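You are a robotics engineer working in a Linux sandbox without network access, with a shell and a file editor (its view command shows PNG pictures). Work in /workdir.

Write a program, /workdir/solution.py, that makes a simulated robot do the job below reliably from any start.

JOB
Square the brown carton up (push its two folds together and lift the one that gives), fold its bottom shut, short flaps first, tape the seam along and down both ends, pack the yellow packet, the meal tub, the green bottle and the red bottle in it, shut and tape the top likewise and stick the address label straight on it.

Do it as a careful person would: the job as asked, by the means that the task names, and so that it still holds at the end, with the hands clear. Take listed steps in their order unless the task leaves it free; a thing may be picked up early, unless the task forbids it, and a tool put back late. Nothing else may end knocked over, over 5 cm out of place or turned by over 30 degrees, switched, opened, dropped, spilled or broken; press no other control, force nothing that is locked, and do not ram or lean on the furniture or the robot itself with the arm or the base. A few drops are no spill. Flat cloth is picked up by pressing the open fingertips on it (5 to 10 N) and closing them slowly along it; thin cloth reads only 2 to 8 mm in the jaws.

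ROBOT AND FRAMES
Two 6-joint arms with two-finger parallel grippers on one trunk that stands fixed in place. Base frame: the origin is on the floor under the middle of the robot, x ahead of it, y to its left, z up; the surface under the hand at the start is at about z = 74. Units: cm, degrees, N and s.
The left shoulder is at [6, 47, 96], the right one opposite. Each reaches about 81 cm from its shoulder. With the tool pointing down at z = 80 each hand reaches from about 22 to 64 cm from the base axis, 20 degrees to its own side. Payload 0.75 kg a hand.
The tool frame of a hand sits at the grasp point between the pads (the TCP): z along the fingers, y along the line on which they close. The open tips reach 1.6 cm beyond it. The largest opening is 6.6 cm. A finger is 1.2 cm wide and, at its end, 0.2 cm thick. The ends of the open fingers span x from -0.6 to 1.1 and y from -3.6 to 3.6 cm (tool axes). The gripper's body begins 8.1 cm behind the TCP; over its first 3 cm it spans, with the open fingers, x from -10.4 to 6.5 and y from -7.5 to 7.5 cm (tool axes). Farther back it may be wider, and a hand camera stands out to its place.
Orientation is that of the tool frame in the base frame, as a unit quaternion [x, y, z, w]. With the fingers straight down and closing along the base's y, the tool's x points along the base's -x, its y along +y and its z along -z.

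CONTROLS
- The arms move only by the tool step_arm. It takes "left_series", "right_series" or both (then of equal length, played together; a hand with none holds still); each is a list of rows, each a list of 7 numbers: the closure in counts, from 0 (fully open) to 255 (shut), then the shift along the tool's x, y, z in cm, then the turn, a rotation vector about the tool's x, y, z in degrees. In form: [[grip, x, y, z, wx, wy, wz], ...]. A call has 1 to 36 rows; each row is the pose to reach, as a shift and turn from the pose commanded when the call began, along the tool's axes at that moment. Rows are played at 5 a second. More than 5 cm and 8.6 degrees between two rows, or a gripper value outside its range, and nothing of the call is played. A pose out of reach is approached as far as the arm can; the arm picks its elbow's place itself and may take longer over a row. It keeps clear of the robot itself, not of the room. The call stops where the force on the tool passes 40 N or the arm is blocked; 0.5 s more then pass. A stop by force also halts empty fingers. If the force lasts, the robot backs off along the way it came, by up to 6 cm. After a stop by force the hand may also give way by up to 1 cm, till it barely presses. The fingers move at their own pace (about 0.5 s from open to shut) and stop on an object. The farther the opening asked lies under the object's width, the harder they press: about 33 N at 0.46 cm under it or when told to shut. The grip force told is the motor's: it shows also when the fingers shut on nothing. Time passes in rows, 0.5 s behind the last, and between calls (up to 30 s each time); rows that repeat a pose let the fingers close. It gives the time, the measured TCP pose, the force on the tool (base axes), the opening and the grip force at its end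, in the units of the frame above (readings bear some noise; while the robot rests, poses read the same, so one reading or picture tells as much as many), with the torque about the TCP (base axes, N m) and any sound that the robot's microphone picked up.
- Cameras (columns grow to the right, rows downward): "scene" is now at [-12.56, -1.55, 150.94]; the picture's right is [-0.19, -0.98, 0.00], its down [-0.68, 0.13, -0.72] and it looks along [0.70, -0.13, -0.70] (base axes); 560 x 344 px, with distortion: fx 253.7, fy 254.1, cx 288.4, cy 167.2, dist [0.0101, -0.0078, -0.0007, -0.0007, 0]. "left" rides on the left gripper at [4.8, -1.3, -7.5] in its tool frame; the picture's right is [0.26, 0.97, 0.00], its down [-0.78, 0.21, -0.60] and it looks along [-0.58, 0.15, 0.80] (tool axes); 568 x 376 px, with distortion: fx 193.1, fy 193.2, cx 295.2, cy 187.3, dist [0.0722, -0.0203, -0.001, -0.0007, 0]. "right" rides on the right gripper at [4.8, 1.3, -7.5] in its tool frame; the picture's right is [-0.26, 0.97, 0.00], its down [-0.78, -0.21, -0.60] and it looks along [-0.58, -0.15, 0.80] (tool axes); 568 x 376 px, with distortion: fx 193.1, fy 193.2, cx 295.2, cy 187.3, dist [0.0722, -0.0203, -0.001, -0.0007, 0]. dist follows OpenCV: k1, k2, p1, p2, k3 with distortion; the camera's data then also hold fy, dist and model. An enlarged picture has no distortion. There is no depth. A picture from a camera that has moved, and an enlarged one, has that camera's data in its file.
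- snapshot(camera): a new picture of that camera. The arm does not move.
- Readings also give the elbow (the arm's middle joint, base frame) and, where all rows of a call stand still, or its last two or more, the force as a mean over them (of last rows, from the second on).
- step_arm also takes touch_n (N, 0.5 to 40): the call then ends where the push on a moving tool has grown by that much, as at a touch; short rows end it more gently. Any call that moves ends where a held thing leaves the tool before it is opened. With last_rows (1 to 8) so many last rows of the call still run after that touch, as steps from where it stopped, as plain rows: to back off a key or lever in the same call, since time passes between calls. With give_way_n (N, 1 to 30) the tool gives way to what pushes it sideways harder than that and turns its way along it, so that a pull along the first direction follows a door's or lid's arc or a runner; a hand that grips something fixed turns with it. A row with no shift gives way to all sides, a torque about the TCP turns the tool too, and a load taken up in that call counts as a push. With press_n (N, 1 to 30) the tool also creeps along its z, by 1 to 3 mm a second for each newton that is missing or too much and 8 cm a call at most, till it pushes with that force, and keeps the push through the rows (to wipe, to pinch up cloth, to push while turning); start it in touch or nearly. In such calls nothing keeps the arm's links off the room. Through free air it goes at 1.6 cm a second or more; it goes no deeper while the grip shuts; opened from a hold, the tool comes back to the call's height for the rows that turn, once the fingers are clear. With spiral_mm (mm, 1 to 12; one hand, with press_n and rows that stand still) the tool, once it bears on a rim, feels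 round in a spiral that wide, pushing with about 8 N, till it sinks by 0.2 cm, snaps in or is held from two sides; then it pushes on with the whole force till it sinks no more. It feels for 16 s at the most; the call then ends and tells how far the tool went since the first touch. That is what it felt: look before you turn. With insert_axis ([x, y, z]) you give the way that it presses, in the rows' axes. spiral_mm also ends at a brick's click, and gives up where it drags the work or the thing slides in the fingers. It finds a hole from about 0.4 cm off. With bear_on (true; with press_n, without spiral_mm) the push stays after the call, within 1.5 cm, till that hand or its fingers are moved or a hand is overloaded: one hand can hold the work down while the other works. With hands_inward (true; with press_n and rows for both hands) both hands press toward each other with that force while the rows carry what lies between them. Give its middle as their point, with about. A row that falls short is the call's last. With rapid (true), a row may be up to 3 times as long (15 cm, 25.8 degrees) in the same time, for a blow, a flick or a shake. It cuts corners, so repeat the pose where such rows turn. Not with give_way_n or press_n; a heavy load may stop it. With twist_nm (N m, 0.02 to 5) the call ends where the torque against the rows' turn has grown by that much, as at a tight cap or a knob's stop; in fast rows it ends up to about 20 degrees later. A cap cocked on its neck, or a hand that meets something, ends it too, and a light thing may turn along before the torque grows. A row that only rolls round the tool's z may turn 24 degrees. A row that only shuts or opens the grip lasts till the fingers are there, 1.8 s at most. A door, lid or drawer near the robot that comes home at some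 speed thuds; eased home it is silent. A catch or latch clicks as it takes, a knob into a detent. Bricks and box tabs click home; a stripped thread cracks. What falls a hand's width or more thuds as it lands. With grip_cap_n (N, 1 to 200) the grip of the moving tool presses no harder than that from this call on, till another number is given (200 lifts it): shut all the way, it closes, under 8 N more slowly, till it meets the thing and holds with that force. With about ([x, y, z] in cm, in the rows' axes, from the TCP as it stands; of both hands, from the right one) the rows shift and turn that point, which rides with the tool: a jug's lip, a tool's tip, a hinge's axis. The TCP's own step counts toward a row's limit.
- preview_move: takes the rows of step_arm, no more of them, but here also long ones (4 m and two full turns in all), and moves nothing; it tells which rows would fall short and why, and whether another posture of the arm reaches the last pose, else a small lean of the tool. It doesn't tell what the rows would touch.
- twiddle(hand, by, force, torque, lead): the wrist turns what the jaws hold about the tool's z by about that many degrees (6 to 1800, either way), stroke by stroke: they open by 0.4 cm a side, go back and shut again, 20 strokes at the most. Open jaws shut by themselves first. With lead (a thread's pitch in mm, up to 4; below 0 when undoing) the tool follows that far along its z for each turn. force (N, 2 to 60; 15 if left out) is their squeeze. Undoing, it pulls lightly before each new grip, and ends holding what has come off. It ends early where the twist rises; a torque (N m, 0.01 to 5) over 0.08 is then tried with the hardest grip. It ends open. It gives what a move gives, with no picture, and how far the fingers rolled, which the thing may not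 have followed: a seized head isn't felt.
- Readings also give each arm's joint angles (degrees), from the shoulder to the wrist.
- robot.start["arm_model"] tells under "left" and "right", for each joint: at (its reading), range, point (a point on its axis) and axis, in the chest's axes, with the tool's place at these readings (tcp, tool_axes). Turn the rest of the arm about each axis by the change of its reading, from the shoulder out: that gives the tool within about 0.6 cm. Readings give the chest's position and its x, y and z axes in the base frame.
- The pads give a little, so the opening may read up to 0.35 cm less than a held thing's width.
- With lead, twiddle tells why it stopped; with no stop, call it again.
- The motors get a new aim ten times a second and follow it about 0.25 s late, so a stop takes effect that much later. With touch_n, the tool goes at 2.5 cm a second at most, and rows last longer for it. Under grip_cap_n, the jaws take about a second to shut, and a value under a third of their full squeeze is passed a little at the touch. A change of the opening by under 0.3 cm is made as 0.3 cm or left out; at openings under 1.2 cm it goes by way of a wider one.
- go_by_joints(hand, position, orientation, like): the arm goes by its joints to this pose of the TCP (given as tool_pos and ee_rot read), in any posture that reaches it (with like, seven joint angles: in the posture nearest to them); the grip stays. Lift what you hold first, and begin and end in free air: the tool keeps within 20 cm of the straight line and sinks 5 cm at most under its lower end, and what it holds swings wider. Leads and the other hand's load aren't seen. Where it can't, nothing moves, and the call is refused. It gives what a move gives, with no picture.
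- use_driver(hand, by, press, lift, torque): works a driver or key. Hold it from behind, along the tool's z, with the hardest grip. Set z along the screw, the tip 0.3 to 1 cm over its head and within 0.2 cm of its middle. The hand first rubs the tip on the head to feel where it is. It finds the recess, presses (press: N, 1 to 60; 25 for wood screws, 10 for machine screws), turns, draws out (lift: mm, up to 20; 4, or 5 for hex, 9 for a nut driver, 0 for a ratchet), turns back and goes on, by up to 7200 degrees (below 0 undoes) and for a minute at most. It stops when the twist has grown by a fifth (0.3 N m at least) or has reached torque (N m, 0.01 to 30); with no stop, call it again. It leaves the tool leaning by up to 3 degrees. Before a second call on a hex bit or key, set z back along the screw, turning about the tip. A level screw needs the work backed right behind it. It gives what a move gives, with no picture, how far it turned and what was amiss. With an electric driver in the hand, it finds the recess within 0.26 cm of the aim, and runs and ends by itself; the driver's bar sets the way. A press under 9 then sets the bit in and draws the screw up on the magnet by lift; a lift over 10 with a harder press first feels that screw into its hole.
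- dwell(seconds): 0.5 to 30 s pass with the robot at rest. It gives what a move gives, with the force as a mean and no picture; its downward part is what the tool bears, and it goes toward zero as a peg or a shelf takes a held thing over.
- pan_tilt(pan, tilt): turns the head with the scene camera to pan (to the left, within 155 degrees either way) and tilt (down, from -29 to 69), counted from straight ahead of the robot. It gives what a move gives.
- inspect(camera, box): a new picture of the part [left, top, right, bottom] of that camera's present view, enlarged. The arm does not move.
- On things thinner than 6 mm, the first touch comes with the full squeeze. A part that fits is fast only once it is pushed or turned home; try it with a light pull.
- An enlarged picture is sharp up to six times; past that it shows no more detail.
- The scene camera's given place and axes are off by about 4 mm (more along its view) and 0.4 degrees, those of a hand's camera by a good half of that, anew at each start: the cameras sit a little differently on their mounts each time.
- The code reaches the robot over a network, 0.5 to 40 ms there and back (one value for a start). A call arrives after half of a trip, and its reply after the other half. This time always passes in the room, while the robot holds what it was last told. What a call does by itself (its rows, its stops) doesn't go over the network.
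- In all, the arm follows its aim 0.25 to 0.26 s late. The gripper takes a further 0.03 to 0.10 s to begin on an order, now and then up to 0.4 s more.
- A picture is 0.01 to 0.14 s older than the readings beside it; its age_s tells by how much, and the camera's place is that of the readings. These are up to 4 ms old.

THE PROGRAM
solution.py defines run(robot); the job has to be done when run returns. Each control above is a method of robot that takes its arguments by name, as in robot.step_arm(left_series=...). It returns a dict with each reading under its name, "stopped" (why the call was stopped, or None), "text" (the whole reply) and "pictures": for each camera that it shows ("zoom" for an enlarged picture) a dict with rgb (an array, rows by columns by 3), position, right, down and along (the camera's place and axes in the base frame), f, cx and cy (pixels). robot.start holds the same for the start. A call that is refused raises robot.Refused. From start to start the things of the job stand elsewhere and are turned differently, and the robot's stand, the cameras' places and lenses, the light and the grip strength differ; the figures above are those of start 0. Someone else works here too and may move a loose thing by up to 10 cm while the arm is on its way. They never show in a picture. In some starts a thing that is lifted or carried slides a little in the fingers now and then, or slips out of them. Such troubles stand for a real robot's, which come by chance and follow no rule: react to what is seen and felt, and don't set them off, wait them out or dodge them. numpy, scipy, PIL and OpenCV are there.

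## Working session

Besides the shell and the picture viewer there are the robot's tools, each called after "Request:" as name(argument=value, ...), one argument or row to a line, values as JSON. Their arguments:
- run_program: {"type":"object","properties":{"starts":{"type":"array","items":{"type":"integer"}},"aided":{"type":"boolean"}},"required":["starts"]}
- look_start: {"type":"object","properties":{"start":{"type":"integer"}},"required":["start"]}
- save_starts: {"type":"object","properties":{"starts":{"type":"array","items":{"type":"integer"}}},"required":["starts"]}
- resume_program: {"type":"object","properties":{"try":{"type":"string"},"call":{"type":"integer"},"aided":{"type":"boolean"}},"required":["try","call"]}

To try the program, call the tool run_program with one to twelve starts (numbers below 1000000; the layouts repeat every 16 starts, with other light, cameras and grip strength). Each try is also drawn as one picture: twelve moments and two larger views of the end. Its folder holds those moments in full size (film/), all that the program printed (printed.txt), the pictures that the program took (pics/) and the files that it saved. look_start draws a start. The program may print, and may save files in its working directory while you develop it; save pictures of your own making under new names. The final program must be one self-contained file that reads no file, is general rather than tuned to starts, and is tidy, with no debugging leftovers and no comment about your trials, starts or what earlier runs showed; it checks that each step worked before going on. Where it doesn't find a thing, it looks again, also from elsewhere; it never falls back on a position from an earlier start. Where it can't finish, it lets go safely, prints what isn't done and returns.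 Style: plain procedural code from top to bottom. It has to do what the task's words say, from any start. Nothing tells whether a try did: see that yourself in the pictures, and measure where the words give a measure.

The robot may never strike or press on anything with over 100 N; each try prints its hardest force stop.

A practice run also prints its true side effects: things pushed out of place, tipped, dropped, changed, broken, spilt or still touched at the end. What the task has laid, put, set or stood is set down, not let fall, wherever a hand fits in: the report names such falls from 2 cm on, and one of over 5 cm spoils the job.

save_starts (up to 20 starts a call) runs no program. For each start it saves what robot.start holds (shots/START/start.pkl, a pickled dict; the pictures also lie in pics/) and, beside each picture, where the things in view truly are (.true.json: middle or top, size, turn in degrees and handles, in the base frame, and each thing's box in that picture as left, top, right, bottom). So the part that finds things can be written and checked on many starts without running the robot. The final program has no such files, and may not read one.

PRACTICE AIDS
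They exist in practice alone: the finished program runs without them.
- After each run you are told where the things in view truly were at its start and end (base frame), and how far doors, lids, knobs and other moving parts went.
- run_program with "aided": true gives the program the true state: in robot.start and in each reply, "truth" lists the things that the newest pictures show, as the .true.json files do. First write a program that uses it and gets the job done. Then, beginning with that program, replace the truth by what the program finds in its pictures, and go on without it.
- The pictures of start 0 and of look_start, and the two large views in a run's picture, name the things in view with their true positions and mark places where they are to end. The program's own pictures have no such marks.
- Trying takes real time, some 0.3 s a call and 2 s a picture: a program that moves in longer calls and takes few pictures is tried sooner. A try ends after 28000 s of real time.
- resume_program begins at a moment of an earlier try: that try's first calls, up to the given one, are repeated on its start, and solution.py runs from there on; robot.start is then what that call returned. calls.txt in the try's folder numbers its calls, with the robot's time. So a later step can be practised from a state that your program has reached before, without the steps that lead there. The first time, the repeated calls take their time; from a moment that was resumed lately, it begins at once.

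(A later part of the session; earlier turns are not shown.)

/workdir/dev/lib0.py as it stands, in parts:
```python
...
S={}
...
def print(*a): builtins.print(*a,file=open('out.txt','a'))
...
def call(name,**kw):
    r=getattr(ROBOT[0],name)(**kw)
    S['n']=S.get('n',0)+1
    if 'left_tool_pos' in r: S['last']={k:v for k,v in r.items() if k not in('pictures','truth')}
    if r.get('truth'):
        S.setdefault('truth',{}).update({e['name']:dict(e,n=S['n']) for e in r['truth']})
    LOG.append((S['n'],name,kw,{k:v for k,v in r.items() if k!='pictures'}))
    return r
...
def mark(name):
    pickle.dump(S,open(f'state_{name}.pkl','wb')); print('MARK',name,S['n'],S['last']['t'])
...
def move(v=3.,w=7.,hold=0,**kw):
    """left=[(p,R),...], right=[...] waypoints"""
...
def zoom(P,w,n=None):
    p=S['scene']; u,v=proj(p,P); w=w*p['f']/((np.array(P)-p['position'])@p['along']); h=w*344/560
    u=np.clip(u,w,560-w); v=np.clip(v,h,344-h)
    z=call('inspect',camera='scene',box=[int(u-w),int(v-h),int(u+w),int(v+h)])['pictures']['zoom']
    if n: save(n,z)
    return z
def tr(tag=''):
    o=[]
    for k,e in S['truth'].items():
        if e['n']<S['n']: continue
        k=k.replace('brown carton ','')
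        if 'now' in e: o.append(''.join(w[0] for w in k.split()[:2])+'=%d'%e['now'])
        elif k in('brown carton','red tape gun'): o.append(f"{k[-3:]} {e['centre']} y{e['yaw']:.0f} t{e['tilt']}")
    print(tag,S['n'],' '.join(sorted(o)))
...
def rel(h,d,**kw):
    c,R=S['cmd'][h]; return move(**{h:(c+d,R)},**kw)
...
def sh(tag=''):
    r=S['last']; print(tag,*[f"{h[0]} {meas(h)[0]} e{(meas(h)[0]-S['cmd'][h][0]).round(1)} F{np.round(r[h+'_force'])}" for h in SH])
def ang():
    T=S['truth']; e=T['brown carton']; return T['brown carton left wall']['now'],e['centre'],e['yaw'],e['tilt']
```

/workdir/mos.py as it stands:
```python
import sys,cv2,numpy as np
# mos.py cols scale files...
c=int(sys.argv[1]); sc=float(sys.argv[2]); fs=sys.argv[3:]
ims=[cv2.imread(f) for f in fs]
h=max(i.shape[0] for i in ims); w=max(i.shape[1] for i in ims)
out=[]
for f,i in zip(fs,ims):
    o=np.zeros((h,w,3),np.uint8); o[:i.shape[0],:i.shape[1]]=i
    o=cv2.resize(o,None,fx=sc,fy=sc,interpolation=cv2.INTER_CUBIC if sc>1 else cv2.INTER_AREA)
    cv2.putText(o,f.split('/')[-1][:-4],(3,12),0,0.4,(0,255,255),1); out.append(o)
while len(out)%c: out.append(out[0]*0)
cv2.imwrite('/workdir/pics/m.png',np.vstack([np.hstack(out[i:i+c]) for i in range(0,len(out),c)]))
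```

View /workdir/pics/m.png

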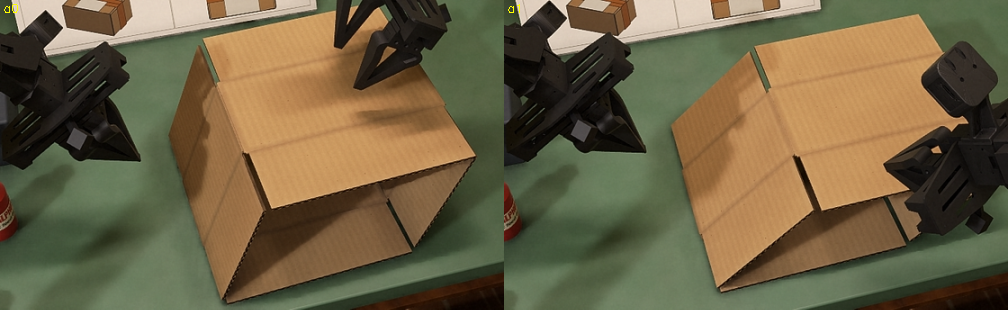

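```bash
cd /workdir; ls; ls dev runs; cat dev/lib0.py; cat dev/kin.py; cat mk.py; cat last.sh
```

```text
dev
last.sh
mk.py
mos.py
pics
runs
shots
solution.py
start0
survey.py
dev:
cal1.pk
cal1.py
cal2.py
e1.py
e2.py
e3.py
e4.py
e5.py
e6.py
kin.py
lib0.py
off.py

runs:
002_start1
003_start6
004_start6
005_start6
006_start6
007_start10
007_start14
007_start6
007_start7
008_start6
009_start6
010_start6
011_start6
012_start6
013_start6
014_start6
015_start6
016_start6
017_start6
018_start6
019_start6
import pickle, time
np.set_printoptions(precision=2,suppress=True,linewidth=200)
S={}
import builtins
def print(*a): builtins.print(*a,file=open('out.txt','a'))
LOG=[]
def call(name,**kw):
    r=getattr(ROBOT[0],name)(**kw)
    S['n']=S.get('n',0)+1
    if 'left_tool_pos' in r: S['last']={k:v for k,v in r.items() if k not in('pictures','truth')}
    if r.get('truth'):
        S.setdefault('truth',{}).update({e['name']:dict(e,n=S['n']) for e in r['truth']})
    LOG.append((S['n'],name,kw,{k:v for k,v in r.items() if k!='pictures'}))
    return r
ROBOT=[None]
def mark(name):
    pickle.dump(S,open(f'state_{name}.pkl','wb')); print('MARK',name,S['n'],S['last']['t'])
def meas(h):
    r=S['last']; return np.array(r[h+'_tool_pos']),Ro.from_quat(r[h+'_ee_rot']).as_matrix()
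def rv(R): return Ro.from_matrix(R).as_rotvec(degrees=True)
def jump(h,p,R,like=None):
    kw={} if like is None else {'like':[float(x) for x in like]}
    r=call('go_by_joints',hand=h,position=[float(x) for x in p],orientation=Ro.from_matrix(R).as_quat().tolist(),**kw)
    S['cmd'][h]=(np.array(p,float),R); return r
def line(a,b,n):
    d=rv(a[1].T@b[1])
    return [(a[0]+(np.array(b[0])-a[0])*t,a[1]@Ro.from_rotvec(d*t,degrees=True).as_matrix()) for t in np.arange(1,n+1)/n]
def play(paths,**kw):
    n=max(len(p) for p in paths.values())
    paths={h:list(p)+[p[-1]]*(n-len(p)) for h,p in paths.items()}
    for i in range(0,n,36):
        a={}
        for h,path in paths.items():
            p0,R0=S['cmd'][h]; rows=[]
            for w in path[i:i+36]:
                if len(w)>2: S['grip'][h]=w[2]
                rows.append([float(S['grip'][h])]+(R0.T@(w[0]-p0)).tolist()+rv(R0.T@w[1]).tolist())
            a[h+'_series']=rows
        r=call('step_arm',**a,**kw)
        for h,path in paths.items():
            part=[S['cmd'][h]]+path[i:i+36]
            if not r['stopped']: S['cmd'][h]=(np.array(part[-1][0],float),part[-1][1])
            elif "row's line" in r['stopped']:
                k=int(r['stopped'].split('row ')[1].split()[0].strip(':')); a0,b0=part[k-1][0],part[k][0]; d=b0-a0
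                t=(meas(h)[0]-a0)@d/(d@d) if d@d>1e-6 else 1
                S['cmd'][h]=(a0+t*d,part[k][1])
            else: S['cmd'][h]=meas(h)
        if r['stopped']: print('STOP',S['n'],r['stopped'][11:].split('; the comm')[0].replace('the force on the tool changed by as much as was asked','touch')); break
    return r
def move(v=3.,w=7.,hold=0,**kw):
    """left=[(p,R),...], right=[...] waypoints"""
    way={h:kw.pop(h) for h in('left','right') if h in kw}
    way={h:(x if isinstance(x,list) else [x]) for h,x in way.items()}
    cur={h:S['cmd'][h] for h in way}; paths={h:[] for h in way}
    for k in range(max(len(x) for x in way.values())):
        tg={h:x[min(k,len(x)-1)] for h,x in way.items()}
        tg={h:(np.array(t[0],float),cur[h][1] if t[1] is None else t[1]) for h,t in tg.items()}
        n=max(max(np.linalg.norm(tg[h][0]-cur[h][0])/v,np.linalg.norm(rv(cur[h][1].T@tg[h][1]))/w) for h in way)
        for h in way: paths[h]+=line(cur[h],tg[h],max(1,int(np.ceil(n))))
        cur=tg
    return play({h:p+[p[-1]]*hold for h,p in paths.items()},**kw)
def grip(n=3,**kw):
    g={h:kw.pop(h) for h in('left','right') if h in kw}
    return play({h:[S['cmd'][h]+(c,)]*n for h,c in g.items()},**kw)
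def st(h,tag=''):
    p,R=meas(h); c=S['cmd'][h]; r=S['last']
    print(tag,h[0],S['n'],'p',p,'e',p-c[0],'er',rv(R@c[1].T).round(1),'F',r[h+'_force'],'gap',r[h+'_finger_gap'])
def save(n,p):
    cv2.imwrite(n+'.png',p['rgb'][...,::-1]); pickle.dump(dict(p,last=S['last'],truth=S.get('truth'),n=S['n']),open(n+'.pk','wb'))
def proj(p,P):
    d=np.array(P,float)-p['position']; z=d@p['along']
    x,y=d@p['right']/z,d@p['down']/z
    if 'dist' in p:
        k1,k2,p1,p2,_=p['dist']; r2=x*x+y*y; g=1+k1*r2+k2*r2*r2
        x,y=x*g+2*p1*x*y+p2*(r2+2*x*x),y*g+p1*(r2+2*y*y)+2*p2*x*y
    return np.stack([p['cx']+p['f']*x,p['cy']+p.get('fy',p['f'])*y],-1)
def snap(cam,n=None):
    p=call('snapshot',camera=cam)['pictures'][cam]
    if cam=='scene': S['scene']={k:v for k,v in p.items() if k!='rgb'}
    if n: save(n,p)
    return p
def zoom(P,w,n=None):
    p=S['scene']; u,v=proj(p,P); w=w*p['f']/((np.array(P)-p['position'])@p['along']); h=w*344/560
    u=np.clip(u,w,560-w); v=np.clip(v,h,344-h)
    z=call('inspect',camera='scene',box=[int(u-w),int(v-h),int(u+w),int(v+h)])['pictures']['zoom']
    if n: save(n,z)
    return z
def tr(tag=''):
    o=[]
    for k,e in S['truth'].items():
        if e['n']<S['n']: continue
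        k=k.replace('brown carton ','')
        if 'now' in e: o.append(''.join(w[0] for w in k.split()[:2])+'=%d'%e['now'])
        elif k in('brown carton','red tape gun'): o.append(f"{k[-3:]} {e['centre']} y{e['yaw']:.0f} t{e['tilt']}")
    print(tag,S['n'],' '.join(sorted(o)))
def run(robot):
    ROBOT[0]=robot
    if STATE:
        S.update(pickle.loads(STATE))
        if 't' in robot.start and abs(robot.start['t']-S['last']['t'])>.3:
            S['last']={k:v for k,v in robot.start.items() if k not in('pictures','truth')}; S['cmd']={h:meas(h) for h in SH}; print('state mismatch')
    else:
        r=robot.start; S['last']={k:v for k,v in r.items() if k not in('pictures','truth')}
        S['cmd']={h:meas(h) for h in SH}; S['grip']={h:0 for h in SH}; S['n']=0
        S['truth']={e['name']:dict(e,n=0) for e in r.get('truth',[])}
    t=time.time()
    try: main()
    finally:
        pickle.dump(LOG,open('log.pkl','wb')); print('real',round(time.time()-t))
def settle(h,p,R,n=1):
    for i in range(n):
        m,Rm=meas(h); c,Rc=S['cmd'][h]
        move(**{h:(c+(np.array(p)-m),R@Rm.T@Rc)})
D=frame([0,0,-1],[-1,0,0]); X,Y,Z=np.eye(3)
def tip(p,R): return (np.array(p,float)-R@[.25,0,1.6],R)
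def jmp(h,p,R,b=0):
    m,q=ik(h,p,R)[b]; return jump(h,p,R,q)
def rel(h,d,**kw):
    c,R=S['cmd'][h]; return move(**{h:(c+d,R)},**kw)
def hzoom(cam,P,w,n):
    p=snap(cam); u,v=proj(p,P); w=min(w*p['f']/((np.array(P)-p['position'])@p['along']),283); h=w*376/568
    u=np.clip(u,w,568-w); v=np.clip(v,h,376-h)
    z=call('inspect',camera=cam,box=[int(u-w),int(v-h),int(u+w),int(v+h)])['pictures']['zoom']; save(n,z); return z
def aim(h,cam,target,xdir):
    sg=1 if h=='left' else -1
    look=unit(unit([-.58,.15*sg,.8])-.5*np.array([-.78,.21*sg,-.6]))
    R=Ro.align_vectors([unit(np.array(target)-cam),xdir],[look,[0,0,1]],weights=[1e3,1])[0].as_matrix()
    return np.array(cam)-R@[4.8,-1.3*sg,-7.5],R
def sh(tag=''):
    r=S['last']; print(tag,*[f"{h[0]} {meas(h)[0]} e{(meas(h)[0]-S['cmd'][h][0]).round(1)} F{np.round(r[h+'_force'])}" for h in SH])
def ang():
    T=S['truth']; e=T['brown carton']; return T['brown carton left wall']['now'],e['centre'],e['yaw'],e['tilt']
import numpy as np, cv2
from scipy.spatial.transform import Rotation as Ro
SH={'left':np.array([6.,47,96]),'right':np.array([6.,-47,96])}
def unit(v):
    v=np.array(v,float); return v/np.linalg.norm(v)
def frame(z,x=None,y=None):
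    z=unit(z)
    if x is None: x=np.cross(y,z)
    x=np.array(x,float); x=unit(x-z*(x@z))
    return np.c_[x,np.cross(z,x),z]
def rot(ax,deg): return Ro.from_rotvec(unit(ax)*np.radians(deg)).as_matrix()
def ik(hand,p,R):
    """list of (margin, joints) for both wrist branches"""
    m=-1 if hand=='left' else 1
    w=np.array(p,float)-19.97*R[:,2]-SH[hand]
    az=np.arctan2(w[1],w[0]); h=np.hypot(w[0],w[1]); d=np.linalg.norm(w)
    a,b=30.58,30.0
    if d>=a+b: return [(-(d-a-b)*5-10,None)]
    up=np.arctan2(h,w[2])-np.arccos((a*a+d*d-b*b)/(2*a*d))
    fo=np.arctan2(h,w[2])+np.arccos((b*b+d*d-a*a)/(2*b*d))
    q2=np.degrees(up)-11.24; q4=np.degrees(fo)-q2
    F=Ro.from_euler('ZY',[az,fo]).as_matrix()
    M=F.T@R
    out=[]
    for s in (1,-1):
        q6=s*np.arccos(np.clip(M[2,2],-1,1)); q5=np.arctan2(s*M[1,2],s*M[0,2]); q7=np.arctan2(s*M[2,1],-s*M[2,0])
        q=np.array([m*np.degrees(az),q2,0,q4,m*np.degrees(q5),np.degrees(q6),m*np.degrees(q7)])
        mg=min(70-q2,q2+104,178-q4,175-abs(q[4]),126-q[5],q[5]+105,175-abs(q[6]))
        out.append((mg,q))
    return out
def chain(hand,q):
    """axes and points of the six joints, and the tool pose"""
    m=-1 if hand=='left' else 1
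    q=np.radians([q[0]*m,q[1],q[-4],q[-3]*m,q[-2],q[-1]*m])
    A=Ro.from_euler('Z',q[0]).as_matrix(); s=SH[hand]; up=q[1]+np.radians(11.24)
    e=s+30.58*A@[np.sin(up),0,np.cos(up)]
    F=A@Ro.from_euler('Y',q[1]+q[2]).as_matrix(); w=e+30*F[:,2]
    G=F@Ro.from_euler('Z',q[3]).as_matrix(); R=G@Ro.from_euler('YZ',q[4:]).as_matrix()
    return np.array([m*A[:,2],A[:,1],A[:,1],m*F[:,2],G[:,1],m*R[:,2]]),np.array([s,s,e,w,w,w]),w+19.97*R[:,2],R
# mk.py exp.py [state.pkl] : builds an experiment into solution.py
import sys
src=open('dev/kin.py').read()+open('dev/lib0.py').read()
fs=[a for a in sys.argv[1:] if a.endswith('.py')]; st=[a for a in sys.argv[1:] if a.endswith('.pkl')]
src+='STATE=%r\n'%(open(st[0],'rb').read() if st else None)
for f in fs: src+=open(f).read()
open('solution.py','w').write(src)
#!/bin/bash
# last.sh cols scale pattern : prints out.txt of the newest run and makes the mosaic
cd /workdir; cd $(ls -d runs/*/ | tail -1); pwd; cat out.txt; tail -5 printed.txt; [ -n "$1" ] && python3 ../../mos.py $1 $2 $3
```

View /workdir/start0/pics/000_scene.png

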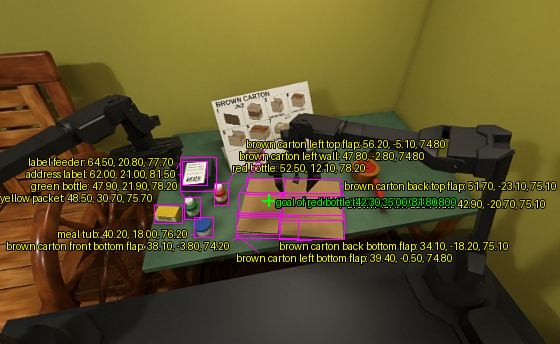

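```bash
cd /workdir; cat dev/e5.py; echo ------; cat dev/e6.py; echo -----; cat runs/017_start6/out.txt; cat runs/019_start6/out.txt; python3 -c "
import json,glob
f=glob.glob('shots/6/pics/*scene*.true.json')[0]
d=json.load(open(f))
for e in (d if isinstance(d,list) else d['things']): print(e)
"
```

```text
def main():
    c=S['c']; RL=frame([0,-.84,-1],x=[-1,0,0]); RR=frame([0,.58,-1],y=[-1,0,0])
    rel('left',[0,-3,6]); grip(left=255)
    move(left=tip(c+[0,11.5,6],RL),right=tip(c+[0.3,-26.6,2],RR)); move(left=tip(c+[0,11.5,2],RL))
    rel('left',[0,0,-4],v=.3,touch_n=10); rel('right',[0,0,-4],v=.3,touch_n=10); sh()
    move(right=(S['cmd']['right'][0]+[0,1.5,0],RR),left=(S['cmd']['left'][0]+[0,-1.5,0],RL),v=.5)

    mark('t')
    for k in range(7):
        up=k in (2,3)
        r=move(right=(S['cmd']['right'][0]+([0,0,1] if up else [-.3,.8,0]),RR),left=(S['cmd']['left'][0]+([0,0,0] if up else [-.7,-.8,0]),RL),v=.3); sh(ang())
        if k==3: hzoom('right',meas('right')[0]+RR@[0,3.3,1.6],3,'a1'); hzoom('left',meas('left')[0]+RL@[0,0,1.6],3,'a0')
        if r['stopped'] or ang()[0]>10: break
    zoom([45,-20,80],32,'a5'); tr()
------
def main():
    RL=S['cmd']['left'][1]; RR=S['cmd']['right'][1]
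    rel('right',[0,0,5],v=1); sh(ang())
    call('dwell',seconds=10); sh(ang())
    rel('left',[0,0,14],v=2); sh(ang())
    zoom([45,-15,82],28,'a0'); tr(); mark('tube')
    e=S['truth']['brown carton back bottom flap']; p=np.array(e['pivot']); C=rot(Z,ang()[2]+90)
    grip(right=255); R=frame([.8,.6,-.7],x=[0,0,-1])
    move(right=[(S['cmd']['right'][0]+[0,0,8],None),tip(p+C@[-6,0,7],R)])
    def fa(t): a=np.radians(t); return tip(p+C@[-6*np.cos(a),0,-6*np.sin(a)]+[0,0,.7],R)
    for t in (45,90,115):
        move(right=[fa(x) for x in range(0,t+1,5)],hold=3); tr(t)
        move(right=[fa(x) for x in range(t,-11,-10)]); tr('rel')
        call('dwell',seconds=5); tr('later')
    zoom([45,-15,82],28,'a1'); tr()
-----
(7.0, [47.3, -12.8, 75.7], -93.0, 8) l [47.43 -1.08 75.58] e[1.8 2.3 0.2] F[9. 3. 5.] r [ 46.26 -38.95  82.45] e[-0.2 -3.1 -0.9] F[ -2. -12.  -4.]
(56.8, [47.3, -13.0, 74.2], -92.0, 0) l [47.14 -1.07 75.37] e[1.3 1.7 0. ] F[12. -4.  1.] r [ 46.74 -33.2   88.2 ] e[ 0.2 -2.1 -0.2] F[-2. -8.  1.]
(89.2, [47.2, -13.0, 74.3], -92.0, 1) l [47.09 -1.05 75.37] e[1.2 1.7 0. ] F[ 9. -0.  0.] r [ 46.84 -25.51  90.8 ] e[ 0.3 -1.5  0.7] F[-6. -8.  8.]
MARK s90 33 61.1
(89.2, [47.2, -13.0, 74.3], -92.0, 1) l [47.08 -1.04 75.38] e[1.2 1.7 0. ] F[ 8. -0. -1.] r [ 46.85 -25.5   90.8 ] e[ 0.4 -1.5  0.7] F[-6. -7.  8.]
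(81.1, [47.2, -13.0, 74.3], -92.0, 0) l [47.04 -1.05 75.38] e[1.2 1.7 0. ] F[ 6. -0.  0.] r [ 46.83 -27.55  90.57] e[ 0.3 -0.5  0.4] F[ 6. -1.  6.]
(69.9, [47.1, -13.0, 74.2], -92.0, 0) l [46.99 -1.11 75.39] e[1.1 1.7 0.1] F[7. 1. 1.] r [ 46.51 -30.29  89.87] e[ 0.  -0.3 -0.3] F[ 8.  0. -1.]
(69.9, [46.9, -13.2, 74.2], -92.0, 0) l [46.74 -1.26 75.37] e[0.9 1.5 0. ] F[5. 2. 0.] r [ 46.47 -30.38  89.88] e[-0.  -0.4 -0.3] F[ 6.  1. -0.]
(94.7, [47.5, -13.6, 74.3], -91.0, 1) l [47.18 -0.64 75.34] e[1.3 2.1 0. ] F[ 3. 10.  3.] r [ 47.33 -24.72  90.79] e[ 0.8 -3.3  0.9] F[-10. -18.  15.]
(92.9, [47.4, -13.6, 74.3], -91.0, 1) l [46.98 -0.89 75.36] e[1.1 1.9 0. ] F[3. 4. 2.] r [ 47.16 -25.1   90.88] e[ 0.7 -0.7  1. ] F[ 5. -1. 11.]
(81.4, [47.1, -13.5, 74.3], -90.0, 1) l [46.28 -1.53 75.37] e[0.4 1.2 0. ] F[3. 2. 0.] r [ 47.01 -27.88  90.69] e[ 0.5 -0.5  0.8] F[ 8. -1.  8.]
(81.1, [47.1, -13.5, 74.3], -90.0, 1) l [46.25 -1.55 75.37] e[0.4 1.2 0. ] F[2. 3. 2.] r [ 46.93 -27.95  90.65] e[ 0.4 -0.5  0.7] F[ 5. -1.  8.]
(124.7, [47.2, -18.3, 75.1], -93.0, 5) l [47.32 -0.43 75.38] e[1.5 2.3 0. ] F[4. 4. 4.] r [ 47.03 -22.47  89.27] e[ 0.5 -2.6 -0.3] F[-6. -7.  1.]
(126.2, [46.7, -20.1, 75.1], -89.0, 5) l [45.7  -1.89 75.38] e[-0.1  0.9  0. ] F[ 1.  2. -0.] r [ 46.61 -23.17  89.39] e[ 0.1 -0.3 -0.2] F[8. 2. 0.]
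(114.0, [46.4, -20.4, 74.2], -88.0, 0) l [45.06 -2.43 75.37] e[-0.8  0.3  0. ] F[0. 2. 0.] r [ 46.38 -25.22  90.28] e[-0.1  0.7  0.7] F[6. 5. 7.]
(114.0, [46.4, -20.5, 74.2], -88.0, 0) l [45.04 -2.44 75.36] e[-0.8  0.3  0. ] F[0. 0. 0.] r [ 46.33 -25.31  90.28] e[-0.2  0.6  0.7] F[6. 4. 7.]
 46 bb=0 bt=0 bw=66 lb=0 lt=0 lw=114 rb=0 rt=0 rw=114 ton [46.4, -20.5, 74.2] y-88 t0
real 64
state mismatch
(71.6, [45.8, -18.9, 74.2], -87.0, 0) l [45.03 -2.46 75.37] e[ 0. -0.  0.] F[0. 1. 2.] r [ 45.91 -26.11  93.53] e[-0.4 -0.8 -1.8] F[-0. -0. -4.]
(70.4, [45.8, -18.9, 74.2], -87.0, 0) l [45.02 -2.47 75.37] e[-0. -0.  0.] F[0. 1. 1.] r [ 46.03 -26.12  93.79] e[-0.3 -0.8 -1.5] F[ 2.  1. -2.]
(70.4, [45.8, -18.9, 74.2], -87.0, 0) l [44.68 -2.14 87.69] e[-0.4  0.3 -1.7] F[-0.  0. -5.] r [ 46.04 -26.13  93.82] e[-0.3 -0.8 -1.5] F[ 1.  2. -2.]
 37 bb=0 bt=0 bw=109 fb=1 lb=0 lt=0 lw=70 rb=0 rt=0 rw=70 ton [45.8, -18.9, 74.2] y-87 t0
MARK tube 37 107.0
45 40 bb=2 bt=0 bw=139 fb=1 lb=0 lt=0 lw=41 rb=0 rt=0 rw=41 ton [46.0, -18.8, 74.2] y-88 t0
rel 41 bb=1 bt=0 bw=135 fb=1 ft=0 lb=0 lt=0 lw=44 rb=0 rw=44 ton [46.0, -18.8, 74.2] y-88 t0
later 42 bb=1 bt=0 bw=135 fb=1 ft=0 lb=0 lt=0 lw=44 rb=0 rw=44 ton [46.0, -18.8, 74.2] y-88 t0
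90 43 bb=1 bt=0 bw=147 fb=1 lb=0 lt=0 lw=32 rb=0 rt=0 rw=32 ton [46.6, -18.7, 74.2] y-88 t0
rel 44 bb=1 bt=0 bw=136 fb=1 ft=0 lb=0 lt=0 lw=43 rb=0 rw=43 ton [46.5, -18.6, 74.2] y-88 t0
later 45 bb=1 bt=0 bw=136 fb=1 ft=0 lb=0 lt=0 lw=43 rb=0 rw=43 ton [46.5, -18.6, 74.2] y-88 t0
115 46 bb=1 bt=0 bw=146 fb=1 lb=0 lt=0 lw=33 rb=0 rt=0 rw=33 ton [47.4, -18.5, 74.2] y-88 t0
rel 47 bb=1 bt=0 bw=137 fb=1 ft=0 lb=0 lt=0 lw=42 rb=0 rw=42 ton [47.2, -18.5, 74.2] y-89 t0
later 48 bb=1 bt=0 bw=137 fb=1 ft=0 lb=0 lt=0 lw=42 rb=0 rw=42 ton [47.2, -18.5, 74.2] y-89 t0
 49 bb=1 bt=0 bw=137 fb=1 lb=0 lt=0 lw=42 rb=0 rw=42 ton [47.2, -18.5, 74.2] y-89 t0
real 54
{'name': 'brown carton', 'centre': [50.0, -4.0, 74.2], 'size': [22.0, 10.6, 0.4], 'yaw': -90.0, 'tilt': 0, 'foot_top_z': [74.0, 74.3]}
{'name': 'yellow packet', 'centre': [54.6, 31.7, 75.7], 'size': [7.5, 4.5, 3.5], 'yaw': -180.0, 'tilt': 0, 'foot_top_z': [74.0, 77.5], 'box': [203, 196, 219, 214]}
{'name': 'brown carton inside', 'top': [45.3, -4.0, 81.8], 'size': [20.8, 13.8], 'yaw': -90.0}
{'name': 'meal tub', 'centre': [49.8, 24.4, 76.2], 'size': [5.5, 5.5, 4.5], 'yaw': 177.0, 'tilt': 0, 'foot_top_z': [74.0, 78.5], 'box': [218, 204, 232, 221]}
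{'name': 'green bottle', 'centre': [33.6, 21.8, 78.2], 'size': [4.2, 4.2, 8.5], 'yaw': -9.0, 'tilt': 0, 'foot_top_z': [74.0, 82.5], 'box': [216, 234, 231, 255]}
{'name': 'red bottle', 'centre': [49.0, 13.8, 78.2], 'size': [4.2, 4.2, 8.5], 'yaw': 50.0, 'tilt': 0, 'foot_top_z': [74.0, 82.5], 'box': [244, 201, 256, 220]}
{'name': 'address label', 'centre': [61.0, 17.0, 81.5], 'size': [7.6, 11.4, 0.0], 'yaw': -90.0, 'tilt': 0, 'foot_top_z': [81.4, 81.6], 'box': [235, 176, 254, 194]}
{'name': 'brown carton left bottom flap', 'centre': [41.3, -0.5, 74.8], 'handles': [[38.3, -2.9, 74.9]], 'moves': 'turns', 'axis': [0.0, -1.0, 0.03], 'pivot': [45.1, -0.5, 74.8], 'now': 0.0, 'shut_open': [90.0, 0.0], 'box': [267, 221, 303, 239]}
{'name': 'brown carton front bottom flap', 'centre': [40.9, -4.0, 74.2], 'handles': [[37.9, -0.4, 74.2]], 'moves': 'turns', 'axis': [0.0, 1.0, 0.0], 'pivot': [44.7, -4.0, 74.2], 'now': 0.0, 'shut_open': [90.0, 0.0], 'box': [267, 223, 322, 241]}
{'name': 'brown carton back bottom flap', 'centre': [40.9, -19.0, 75.1], 'handles': [[37.9, -22.6, 75.1]], 'moves': 'turns', 'axis': [0.0, -1.0, 0.0], 'pivot': [44.7, -19.0, 75.1], 'now': 0.0, 'shut_open': [90.0, 0.0], 'box': [303, 220, 360, 239]}
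{'name': 'brown carton left wall', 'centre': [50.0, -0.5, 74.8], 'moves': 'turns', 'axis': [-1.0, 0.0, 0.0], 'pivot': [50.0, -8.0, 74.9], 'now': 2.0, 'shut_open': [90.0, 0.0], 'box': [267, 203, 303, 223]}
{'name': 'label feeder', 'centre': [63.6, 17.0, 77.7], 'size': [12.0, 11.8, 7.5], 'yaw': -90.0, 'tilt': 0, 'foot_top_z': [74.0, 81.5], 'box': [231, 172, 261, 200]}
{'name': 'brown carton back wall', 'centre': [50.0, -19.0, 75.1], 'moves': 'turns', 'axis': [-1.0, 0.0, 0.0], 'pivot': [50.0, -30.0, 74.9], 'now': 178.0, 'shut_open': [90.0, 0.0], 'box': [301, 201, 356, 223]}
{'name': 'brown carton left top flap', 'centre': [58.7, -0.5, 74.8], 'handles': [[61.7, -0.5, 74.8]], 'moves': 'turns', 'axis': [0.0, 1.0, -0.03], 'pivot': [54.9, -0.5, 74.8], 'now': 0.0, 'shut_open': [90.0, 0.0], 'box': [268, 191, 300, 205]}
```

```bash
cd /workdir; ls runs/017_start6 runs/019_start6 runs/019_start6/film pics; cat runs/017_start6/calls.txt | cut -c1-150 | tail -30
```

```text
pics:
m.png

runs/017_start6:
a0.pk
a0.png
a1.pk
a1.png
calls.txt
film
film.png
log.pkl
out.txt
pics
printed.txt
solution.py
state_s90.pkl

runs/019_start6:
a0.pk
a0.png
a1.pk
a1.png
calls.txt
film
film.png
log.pkl
out.txt
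pics
printed.txt
solution.py
state_tube.pkl

runs/019_start6/film:
00_61s.png
01_71s.png
02_77s.png
03_82s.png
04_88s.png
05_93s.png
06_112s.png
07_123s.png
08_130s.png
09_142s.png
10_150s.png
11_150s.png
17 30.8 s step_arm
18 32.7 s go_by_joints
19 33.6 s step_arm
20 35.7 s step_arm
21 35.7 s inspect
22 36.9 s step_arm
23 38.4 s step_arm
24 41.5 s step_arm
25 42.4 s step_arm
26 45.3 s step_arm
27 47.7 s step_arm
28 48.8 s step_arm
29 50.8 s step_arm
30 54.1 s step_arm
31 57.6 s step_arm
32 61.1 s step_arm
33 61.1 s inspect
34 61.9 s step_arm
35 63.6 s step_arm
36 65.3 s step_arm
37 70.8 s dwell
38 73.1 s step_arm
39 74.8 s step_arm
40 76.5 s step_arm
41 82.0 s dwell
42 84.2 s step_arm
43 85.9 s step_arm
44 87.6 s step_arm
45 93.1 s dwell
46 93.1 s inspect
```

View /workdir/runs/019_start6/a0.png

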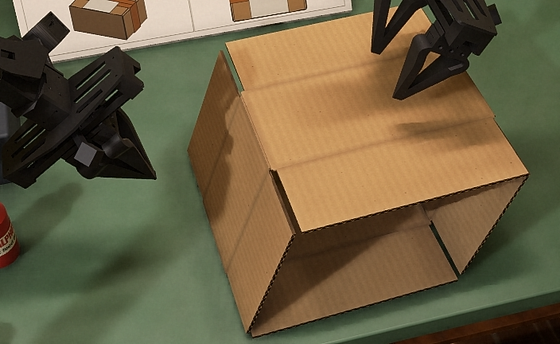

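```bash
cd /workdir; python3 - <<'E'
import json,glob
for s in range(16):
    T={}
    for f in glob.glob(f'shots/{s}/pics/*.true.json'):
        d=json.load(open(f))
        for e in (d if isinstance(d,list) else d['things']): T[e['name']]=e
    g=lambda n:(tuple(T[n]['centre'][:2]),int(T[n]['yaw'])) if n in T else None
    print(s,'C',g('brown carton'),'gun',g('red tape gun'),'feed',g('label feeder'),'P',g('yellow packet'),'T',g('meal tub')[0],'G',g('green bottle')[0],'R',g('red bottle')[0])
print([k for k in T])
print([T[k] for k in T if 'goal' in k or 'inside' in k])
E
cat start0/pics/000_scene.json | head -30; ls start0 start0/pics
```

```text
0 C None gun None feed ((64.5, 20.8), -93) P ((48.5, 30.7), -106) T (40.2, 18.0) G (47.9, 21.9) R (52.5, 12.1)
1 C ((47.8, -8.0), -87) gun None feed ((65.5, 14.5), -88) P ((52.6, 28.3), -81) T (41.1, 14.1) G (49.2, 15.5) R (35.2, 24.2)
2 C ((44.0, -4.8), -109) gun None feed ((61.4, 17.3), -101) P ((46.3, 28.6), 92) T (31.9, 29.1) G (36.5, 14.7) R (27.8, 19.0)
3 C ((50.5, -6.0), -87) gun None feed ((66.6, 13.6), -112) P ((53.3, 27.4), -5) T (52.8, 11.9) G (40.0, 13.7) R (43.4, 24.5)
4 C ((49.9, -6.4), -84) gun None feed ((63.0, 15.7), -93) P ((43.1, 27.9), 136) T (57.8, 28.0) G (48.8, 11.0) R (40.7, 14.2)
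5 C ((42.6, -6.2), -77) gun None feed ((65.9, 16.9), -102) P ((58.0, 30.8), 32) T (48.8, 13.2) G (39.6, 10.8) R (49.8, 25.2)
6 C ((50.0, -4.0), -90) gun None feed ((63.6, 17.0), -90) P ((54.6, 31.7), -180) T (49.8, 24.4) G (33.6, 21.8) R (49.0, 13.8)
7 C None gun None feed ((63.6, 17.0), -90) P ((56.8, 30.1), 31) T (50.5, 15.0) G (39.9, 20.0) R (39.1, 31.3)
8 C None gun None feed ((63.4, 19.5), -107) P ((50.8, 28.8), 99) T (46.0, 15.4) G (37.8, 11.9) R (43.2, 23.8)
9 C ((42.6, -6.6), -91) gun None feed ((49.5, 15.5), -85) P ((49.4, 27.8), 153) T (37.8, 10.5) G (32.1, 19.9) R (33.6, 29.4)
10 C None gun ((51.4, -42.1), 10) feed ((63.6, 17.0), -90) P ((47.2, 32.0), 40) T (33.6, 28.9) G (43.5, 13.2) R (36.0, 18.2)
11 C ((51.1, -4.7), -90) gun None feed ((63.6, 17.0), -90) P ((46.5, 26.9), 21) T (58.1, 27.5) G (39.0, 17.2) R (37.7, 28.5)
12 C ((45.0, -4.0), -90) gun None feed ((58.6, 17.0), -90) P ((41.3, 27.4), -143) T (46.5, 11.5) G (33.4, 18.3) R (32.8, 25.7)
13 C ((42.6, -5.6), -82) gun None feed ((54.2, 14.8), -91) P ((64.5, 26.9), 161) T (37.5, 11.3) G (39.0, 22.1) R (39.4, 29.5)
14 C ((50.0, -4.0), -90) gun None feed ((63.6, 17.0), -90) P ((51.1, 12.9), -40) T (34.1, 16.1) G (50.1, 21.9) R (42.2, 32.7)
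15 C ((50.8, -5.6), -84) gun None feed ((62.8, 23.2), -87) P ((38.3, 28.9), -51) T (46.3, 12.1) G (36.9, 11.6) R (49.8, 22.6)
['brown carton', 'yellow packet', 'brown carton inside', 'meal tub', 'green bottle', 'red bottle', 'address label', 'brown carton front bottom flap', 'brown carton left bottom flap', 'brown carton back bottom flap', 'brown carton left wall', 'brown carton back wall', 'brown carton left top flap', 'brown carton front top flap', 'brown carton back top flap', 'label feeder']
[{'name': 'brown carton inside', 'top': [46.1, -6.1, 81.8], 'size': [20.8, 13.8], 'yaw': -84.0}]
{"position": [-12.56, -1.55, 150.94], "right": [-0.1874, -0.9823, 0.0], "down": [-0.6846, 0.1306, -0.7171], "along": [0.7044, -0.1344, -0.6969], "f": 253.7, "cx": 288.4, "cy": 167.2, "fy": 254.1, "dist": [0.0101, -0.0078, -0.0007, -0.0007, 0], "model": "radial", "age_s": 0.026}start0:
pics

start0/pics:
000_left.json
000_left.png
000_right.json
000_right.png
000_scene.json
000_scene.png
```

```bash
cd /workdir; cat > dev/e7.py <<'E'
def main():
    RL=S['cmd']['left'][1]; RR=S['cmd']['right'][1]
    rel('left',[0,3,8],v=2); sh(ang())
    rel('left',[0,8,16],v=3); sh(ang())
    p0=S['cmd']['right'][0]+[0,-1,0]
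    def arc(t,r=15): a=np.radians(t); return (p0+[0,-r*np.cos(a),r*np.sin(a)-15],RR)
    last=90
    for t in (110,130,150,160):
        move(right=[arc(x) for x in range(last+5,t+1,5)],hold=1); sh(ang()); last=t
    zoom([45,-10,82],28,'a0')
    for t in (140,120,100):
        move(right=[arc(x,15+(160-x)*.08) for x in range(last-5,t-1,-5)],hold=1); sh(ang()); last=t
    rel('right',[0,-5,6]); sh(ang())
    call('dwell',seconds=10); sh(ang())
    zoom([45,-10,82],28,'a1'); tr(); mark('tube')
E
python3 mk.py dev/e7.py runs/017_start6/state_s90.pkl
```

```text
(no output)
```

Request:
resume_program(
  try="017_start6",
  call=33,
  aided=true,
)

```text
start 6: the program ran to its end; ended at 87 s after 13 calls; force stops 1, the hardest at 40 N; side effects: none; picture: runs/020_start6/film.png
truly, at the start (base frame, cm): brown carton middle [50.0, -4.0, 74.2], turned -90.0 degrees; yellow packet middle [54.6, 31.7, 75.7], turned -180.0 degrees; brown carton inside top [45.3, -4.0, 81.8], turned -90.0 degrees; meal tub middle [49.8, 24.4, 76.2], turned 177.0 degrees; green bottle middle [33.6, 21.8, 78.2], turned -9.0 degrees; red bottle middle [49.0, 13.8, 78.2], turned 50.0 degrees; address label middle [61.0, 17.0, 81.5], turned -90.0 degrees; brown carton left bottom flap middle [41.3, -0.5, 74.8], turned to 0.0 degrees (shut 90.0, open 0.0); brown carton front bottom flap middle [40.9, -4.0, 74.2], turned to 0.0 degrees (shut 90.0, open 0.0); brown carton back bottom flap middle [40.9, -19.0, 75.1], turned to 0.0 degrees (shut 90.0, open 0.0); brown carton left wall middle [50.0, -0.5, 74.8], turned to 2.0 degrees (shut 90.0, open 0.0); label feeder middle [63.6, 17.0, 77.7], turned -90.0 degrees; brown carton back wall middle [50.0, -19.0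, 75.1], turned to 178.0 degrees (shut 90.0, open 0.0); brown carton left top flap middle [58.7, -0.5, 74.8], turned to 0.0 degrees (shut 90.0, open 0.0)
truly, at the end (base frame, cm): brown carton middle [48.0, -5.6, 74.2], turned -92.0 degrees; yellow packet middle [54.6, 31.7, 75.7], turned -180.0 degrees; meal tub middle [49.8, 24.4, 76.2], turned 177.0 degrees; green bottle middle [33.6, 21.8, 78.2], turned -9.0 degrees; red bottle middle [49.2, 14.1, 78.2], turned 50.0 degrees; address label middle [61.0, 17.0, 81.5], turned -90.0 degrees; brown carton left wall middle [48.3, 5.0, 81.9], turned to 85.7 degrees (shut 90.0, open 0.0); brown carton back wall middle [47.9, -6.7, 89.5], turned to 94.3 degrees (shut 90.0, open 0.0); brown carton left bottom flap middle [39.5, 5.3, 81.9], turned to 0.0 degrees (shut 90.0, open 0.0); brown carton back bottom flap middle [38.8, -6.4, 89.5], turned to 0.0 degrees (shut 90.0, open 0.0); brown carton right wall middle [47.7, -17.3, 81.8], turned to 85.7 degrees (shut 90.0, open 0.0); brown carton left top flap middle [57.0, 4.8, 81.9], turned to 0.0 degrees (shut 90.0, open 0.0); brown carton back top flap middle [57.1, -6.9, 89.5], turned to 0.0 degrees (shut 90.0, open 0.0); brown carton right bottom flap middle [38.9, -17.1, 81.8], turned to 0.1 degrees (shut 90.0, open 0.0); brown carton right top flap middle [56.4, -17.5, 81.8], turned to 0.1 degrees (shut 90.0, open 0.0); brown carton front bottom flap middle [38.8, -5.3, 74.3], turned to 1.1 degrees (shut 90.0, open 0.0)
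truly, parts that move: brown carton left bottom flap turns from 90 (shut) to 0 (open) degrees: 0 at the start, 0 to 0 on the way, 0 at the end; brown carton front bottom flap turns from 90 (shut) to 0 (open) degrees: 0 at the start, 0 to 1.1 on the way, 1.1 at the end; brown carton back bottom flap turns from 90 (shut) to 0 (open) degrees: 0 at the start, 0 to 0 on the way, 0 at the end; brown carton left wall turns from 90 (shut) to 0 (open) degrees: 2 at the start, 2 to 135 on the way, 85.7 at the end; brown carton back wall turns from 90 (shut) to 0 (open) degrees: 178 at the start, 45 to 178 on the way, 94.3 at the end; brown carton left top flap turns from 90 (shut) to 0 (open) degrees: 0 at the start, 0 to 0 on the way, 0 at the end; brown carton right wall turns from 90 (shut) to 0 (open) degrees: 89.2 at the start, 85.7 to 135 on the way, 85.7 at the end; brown carton right top flap turns from 90 (shut) to 0 (open) degrees: 0.1 at the start, 0.1 to 0.1 on the way, 0.1 at the end
```

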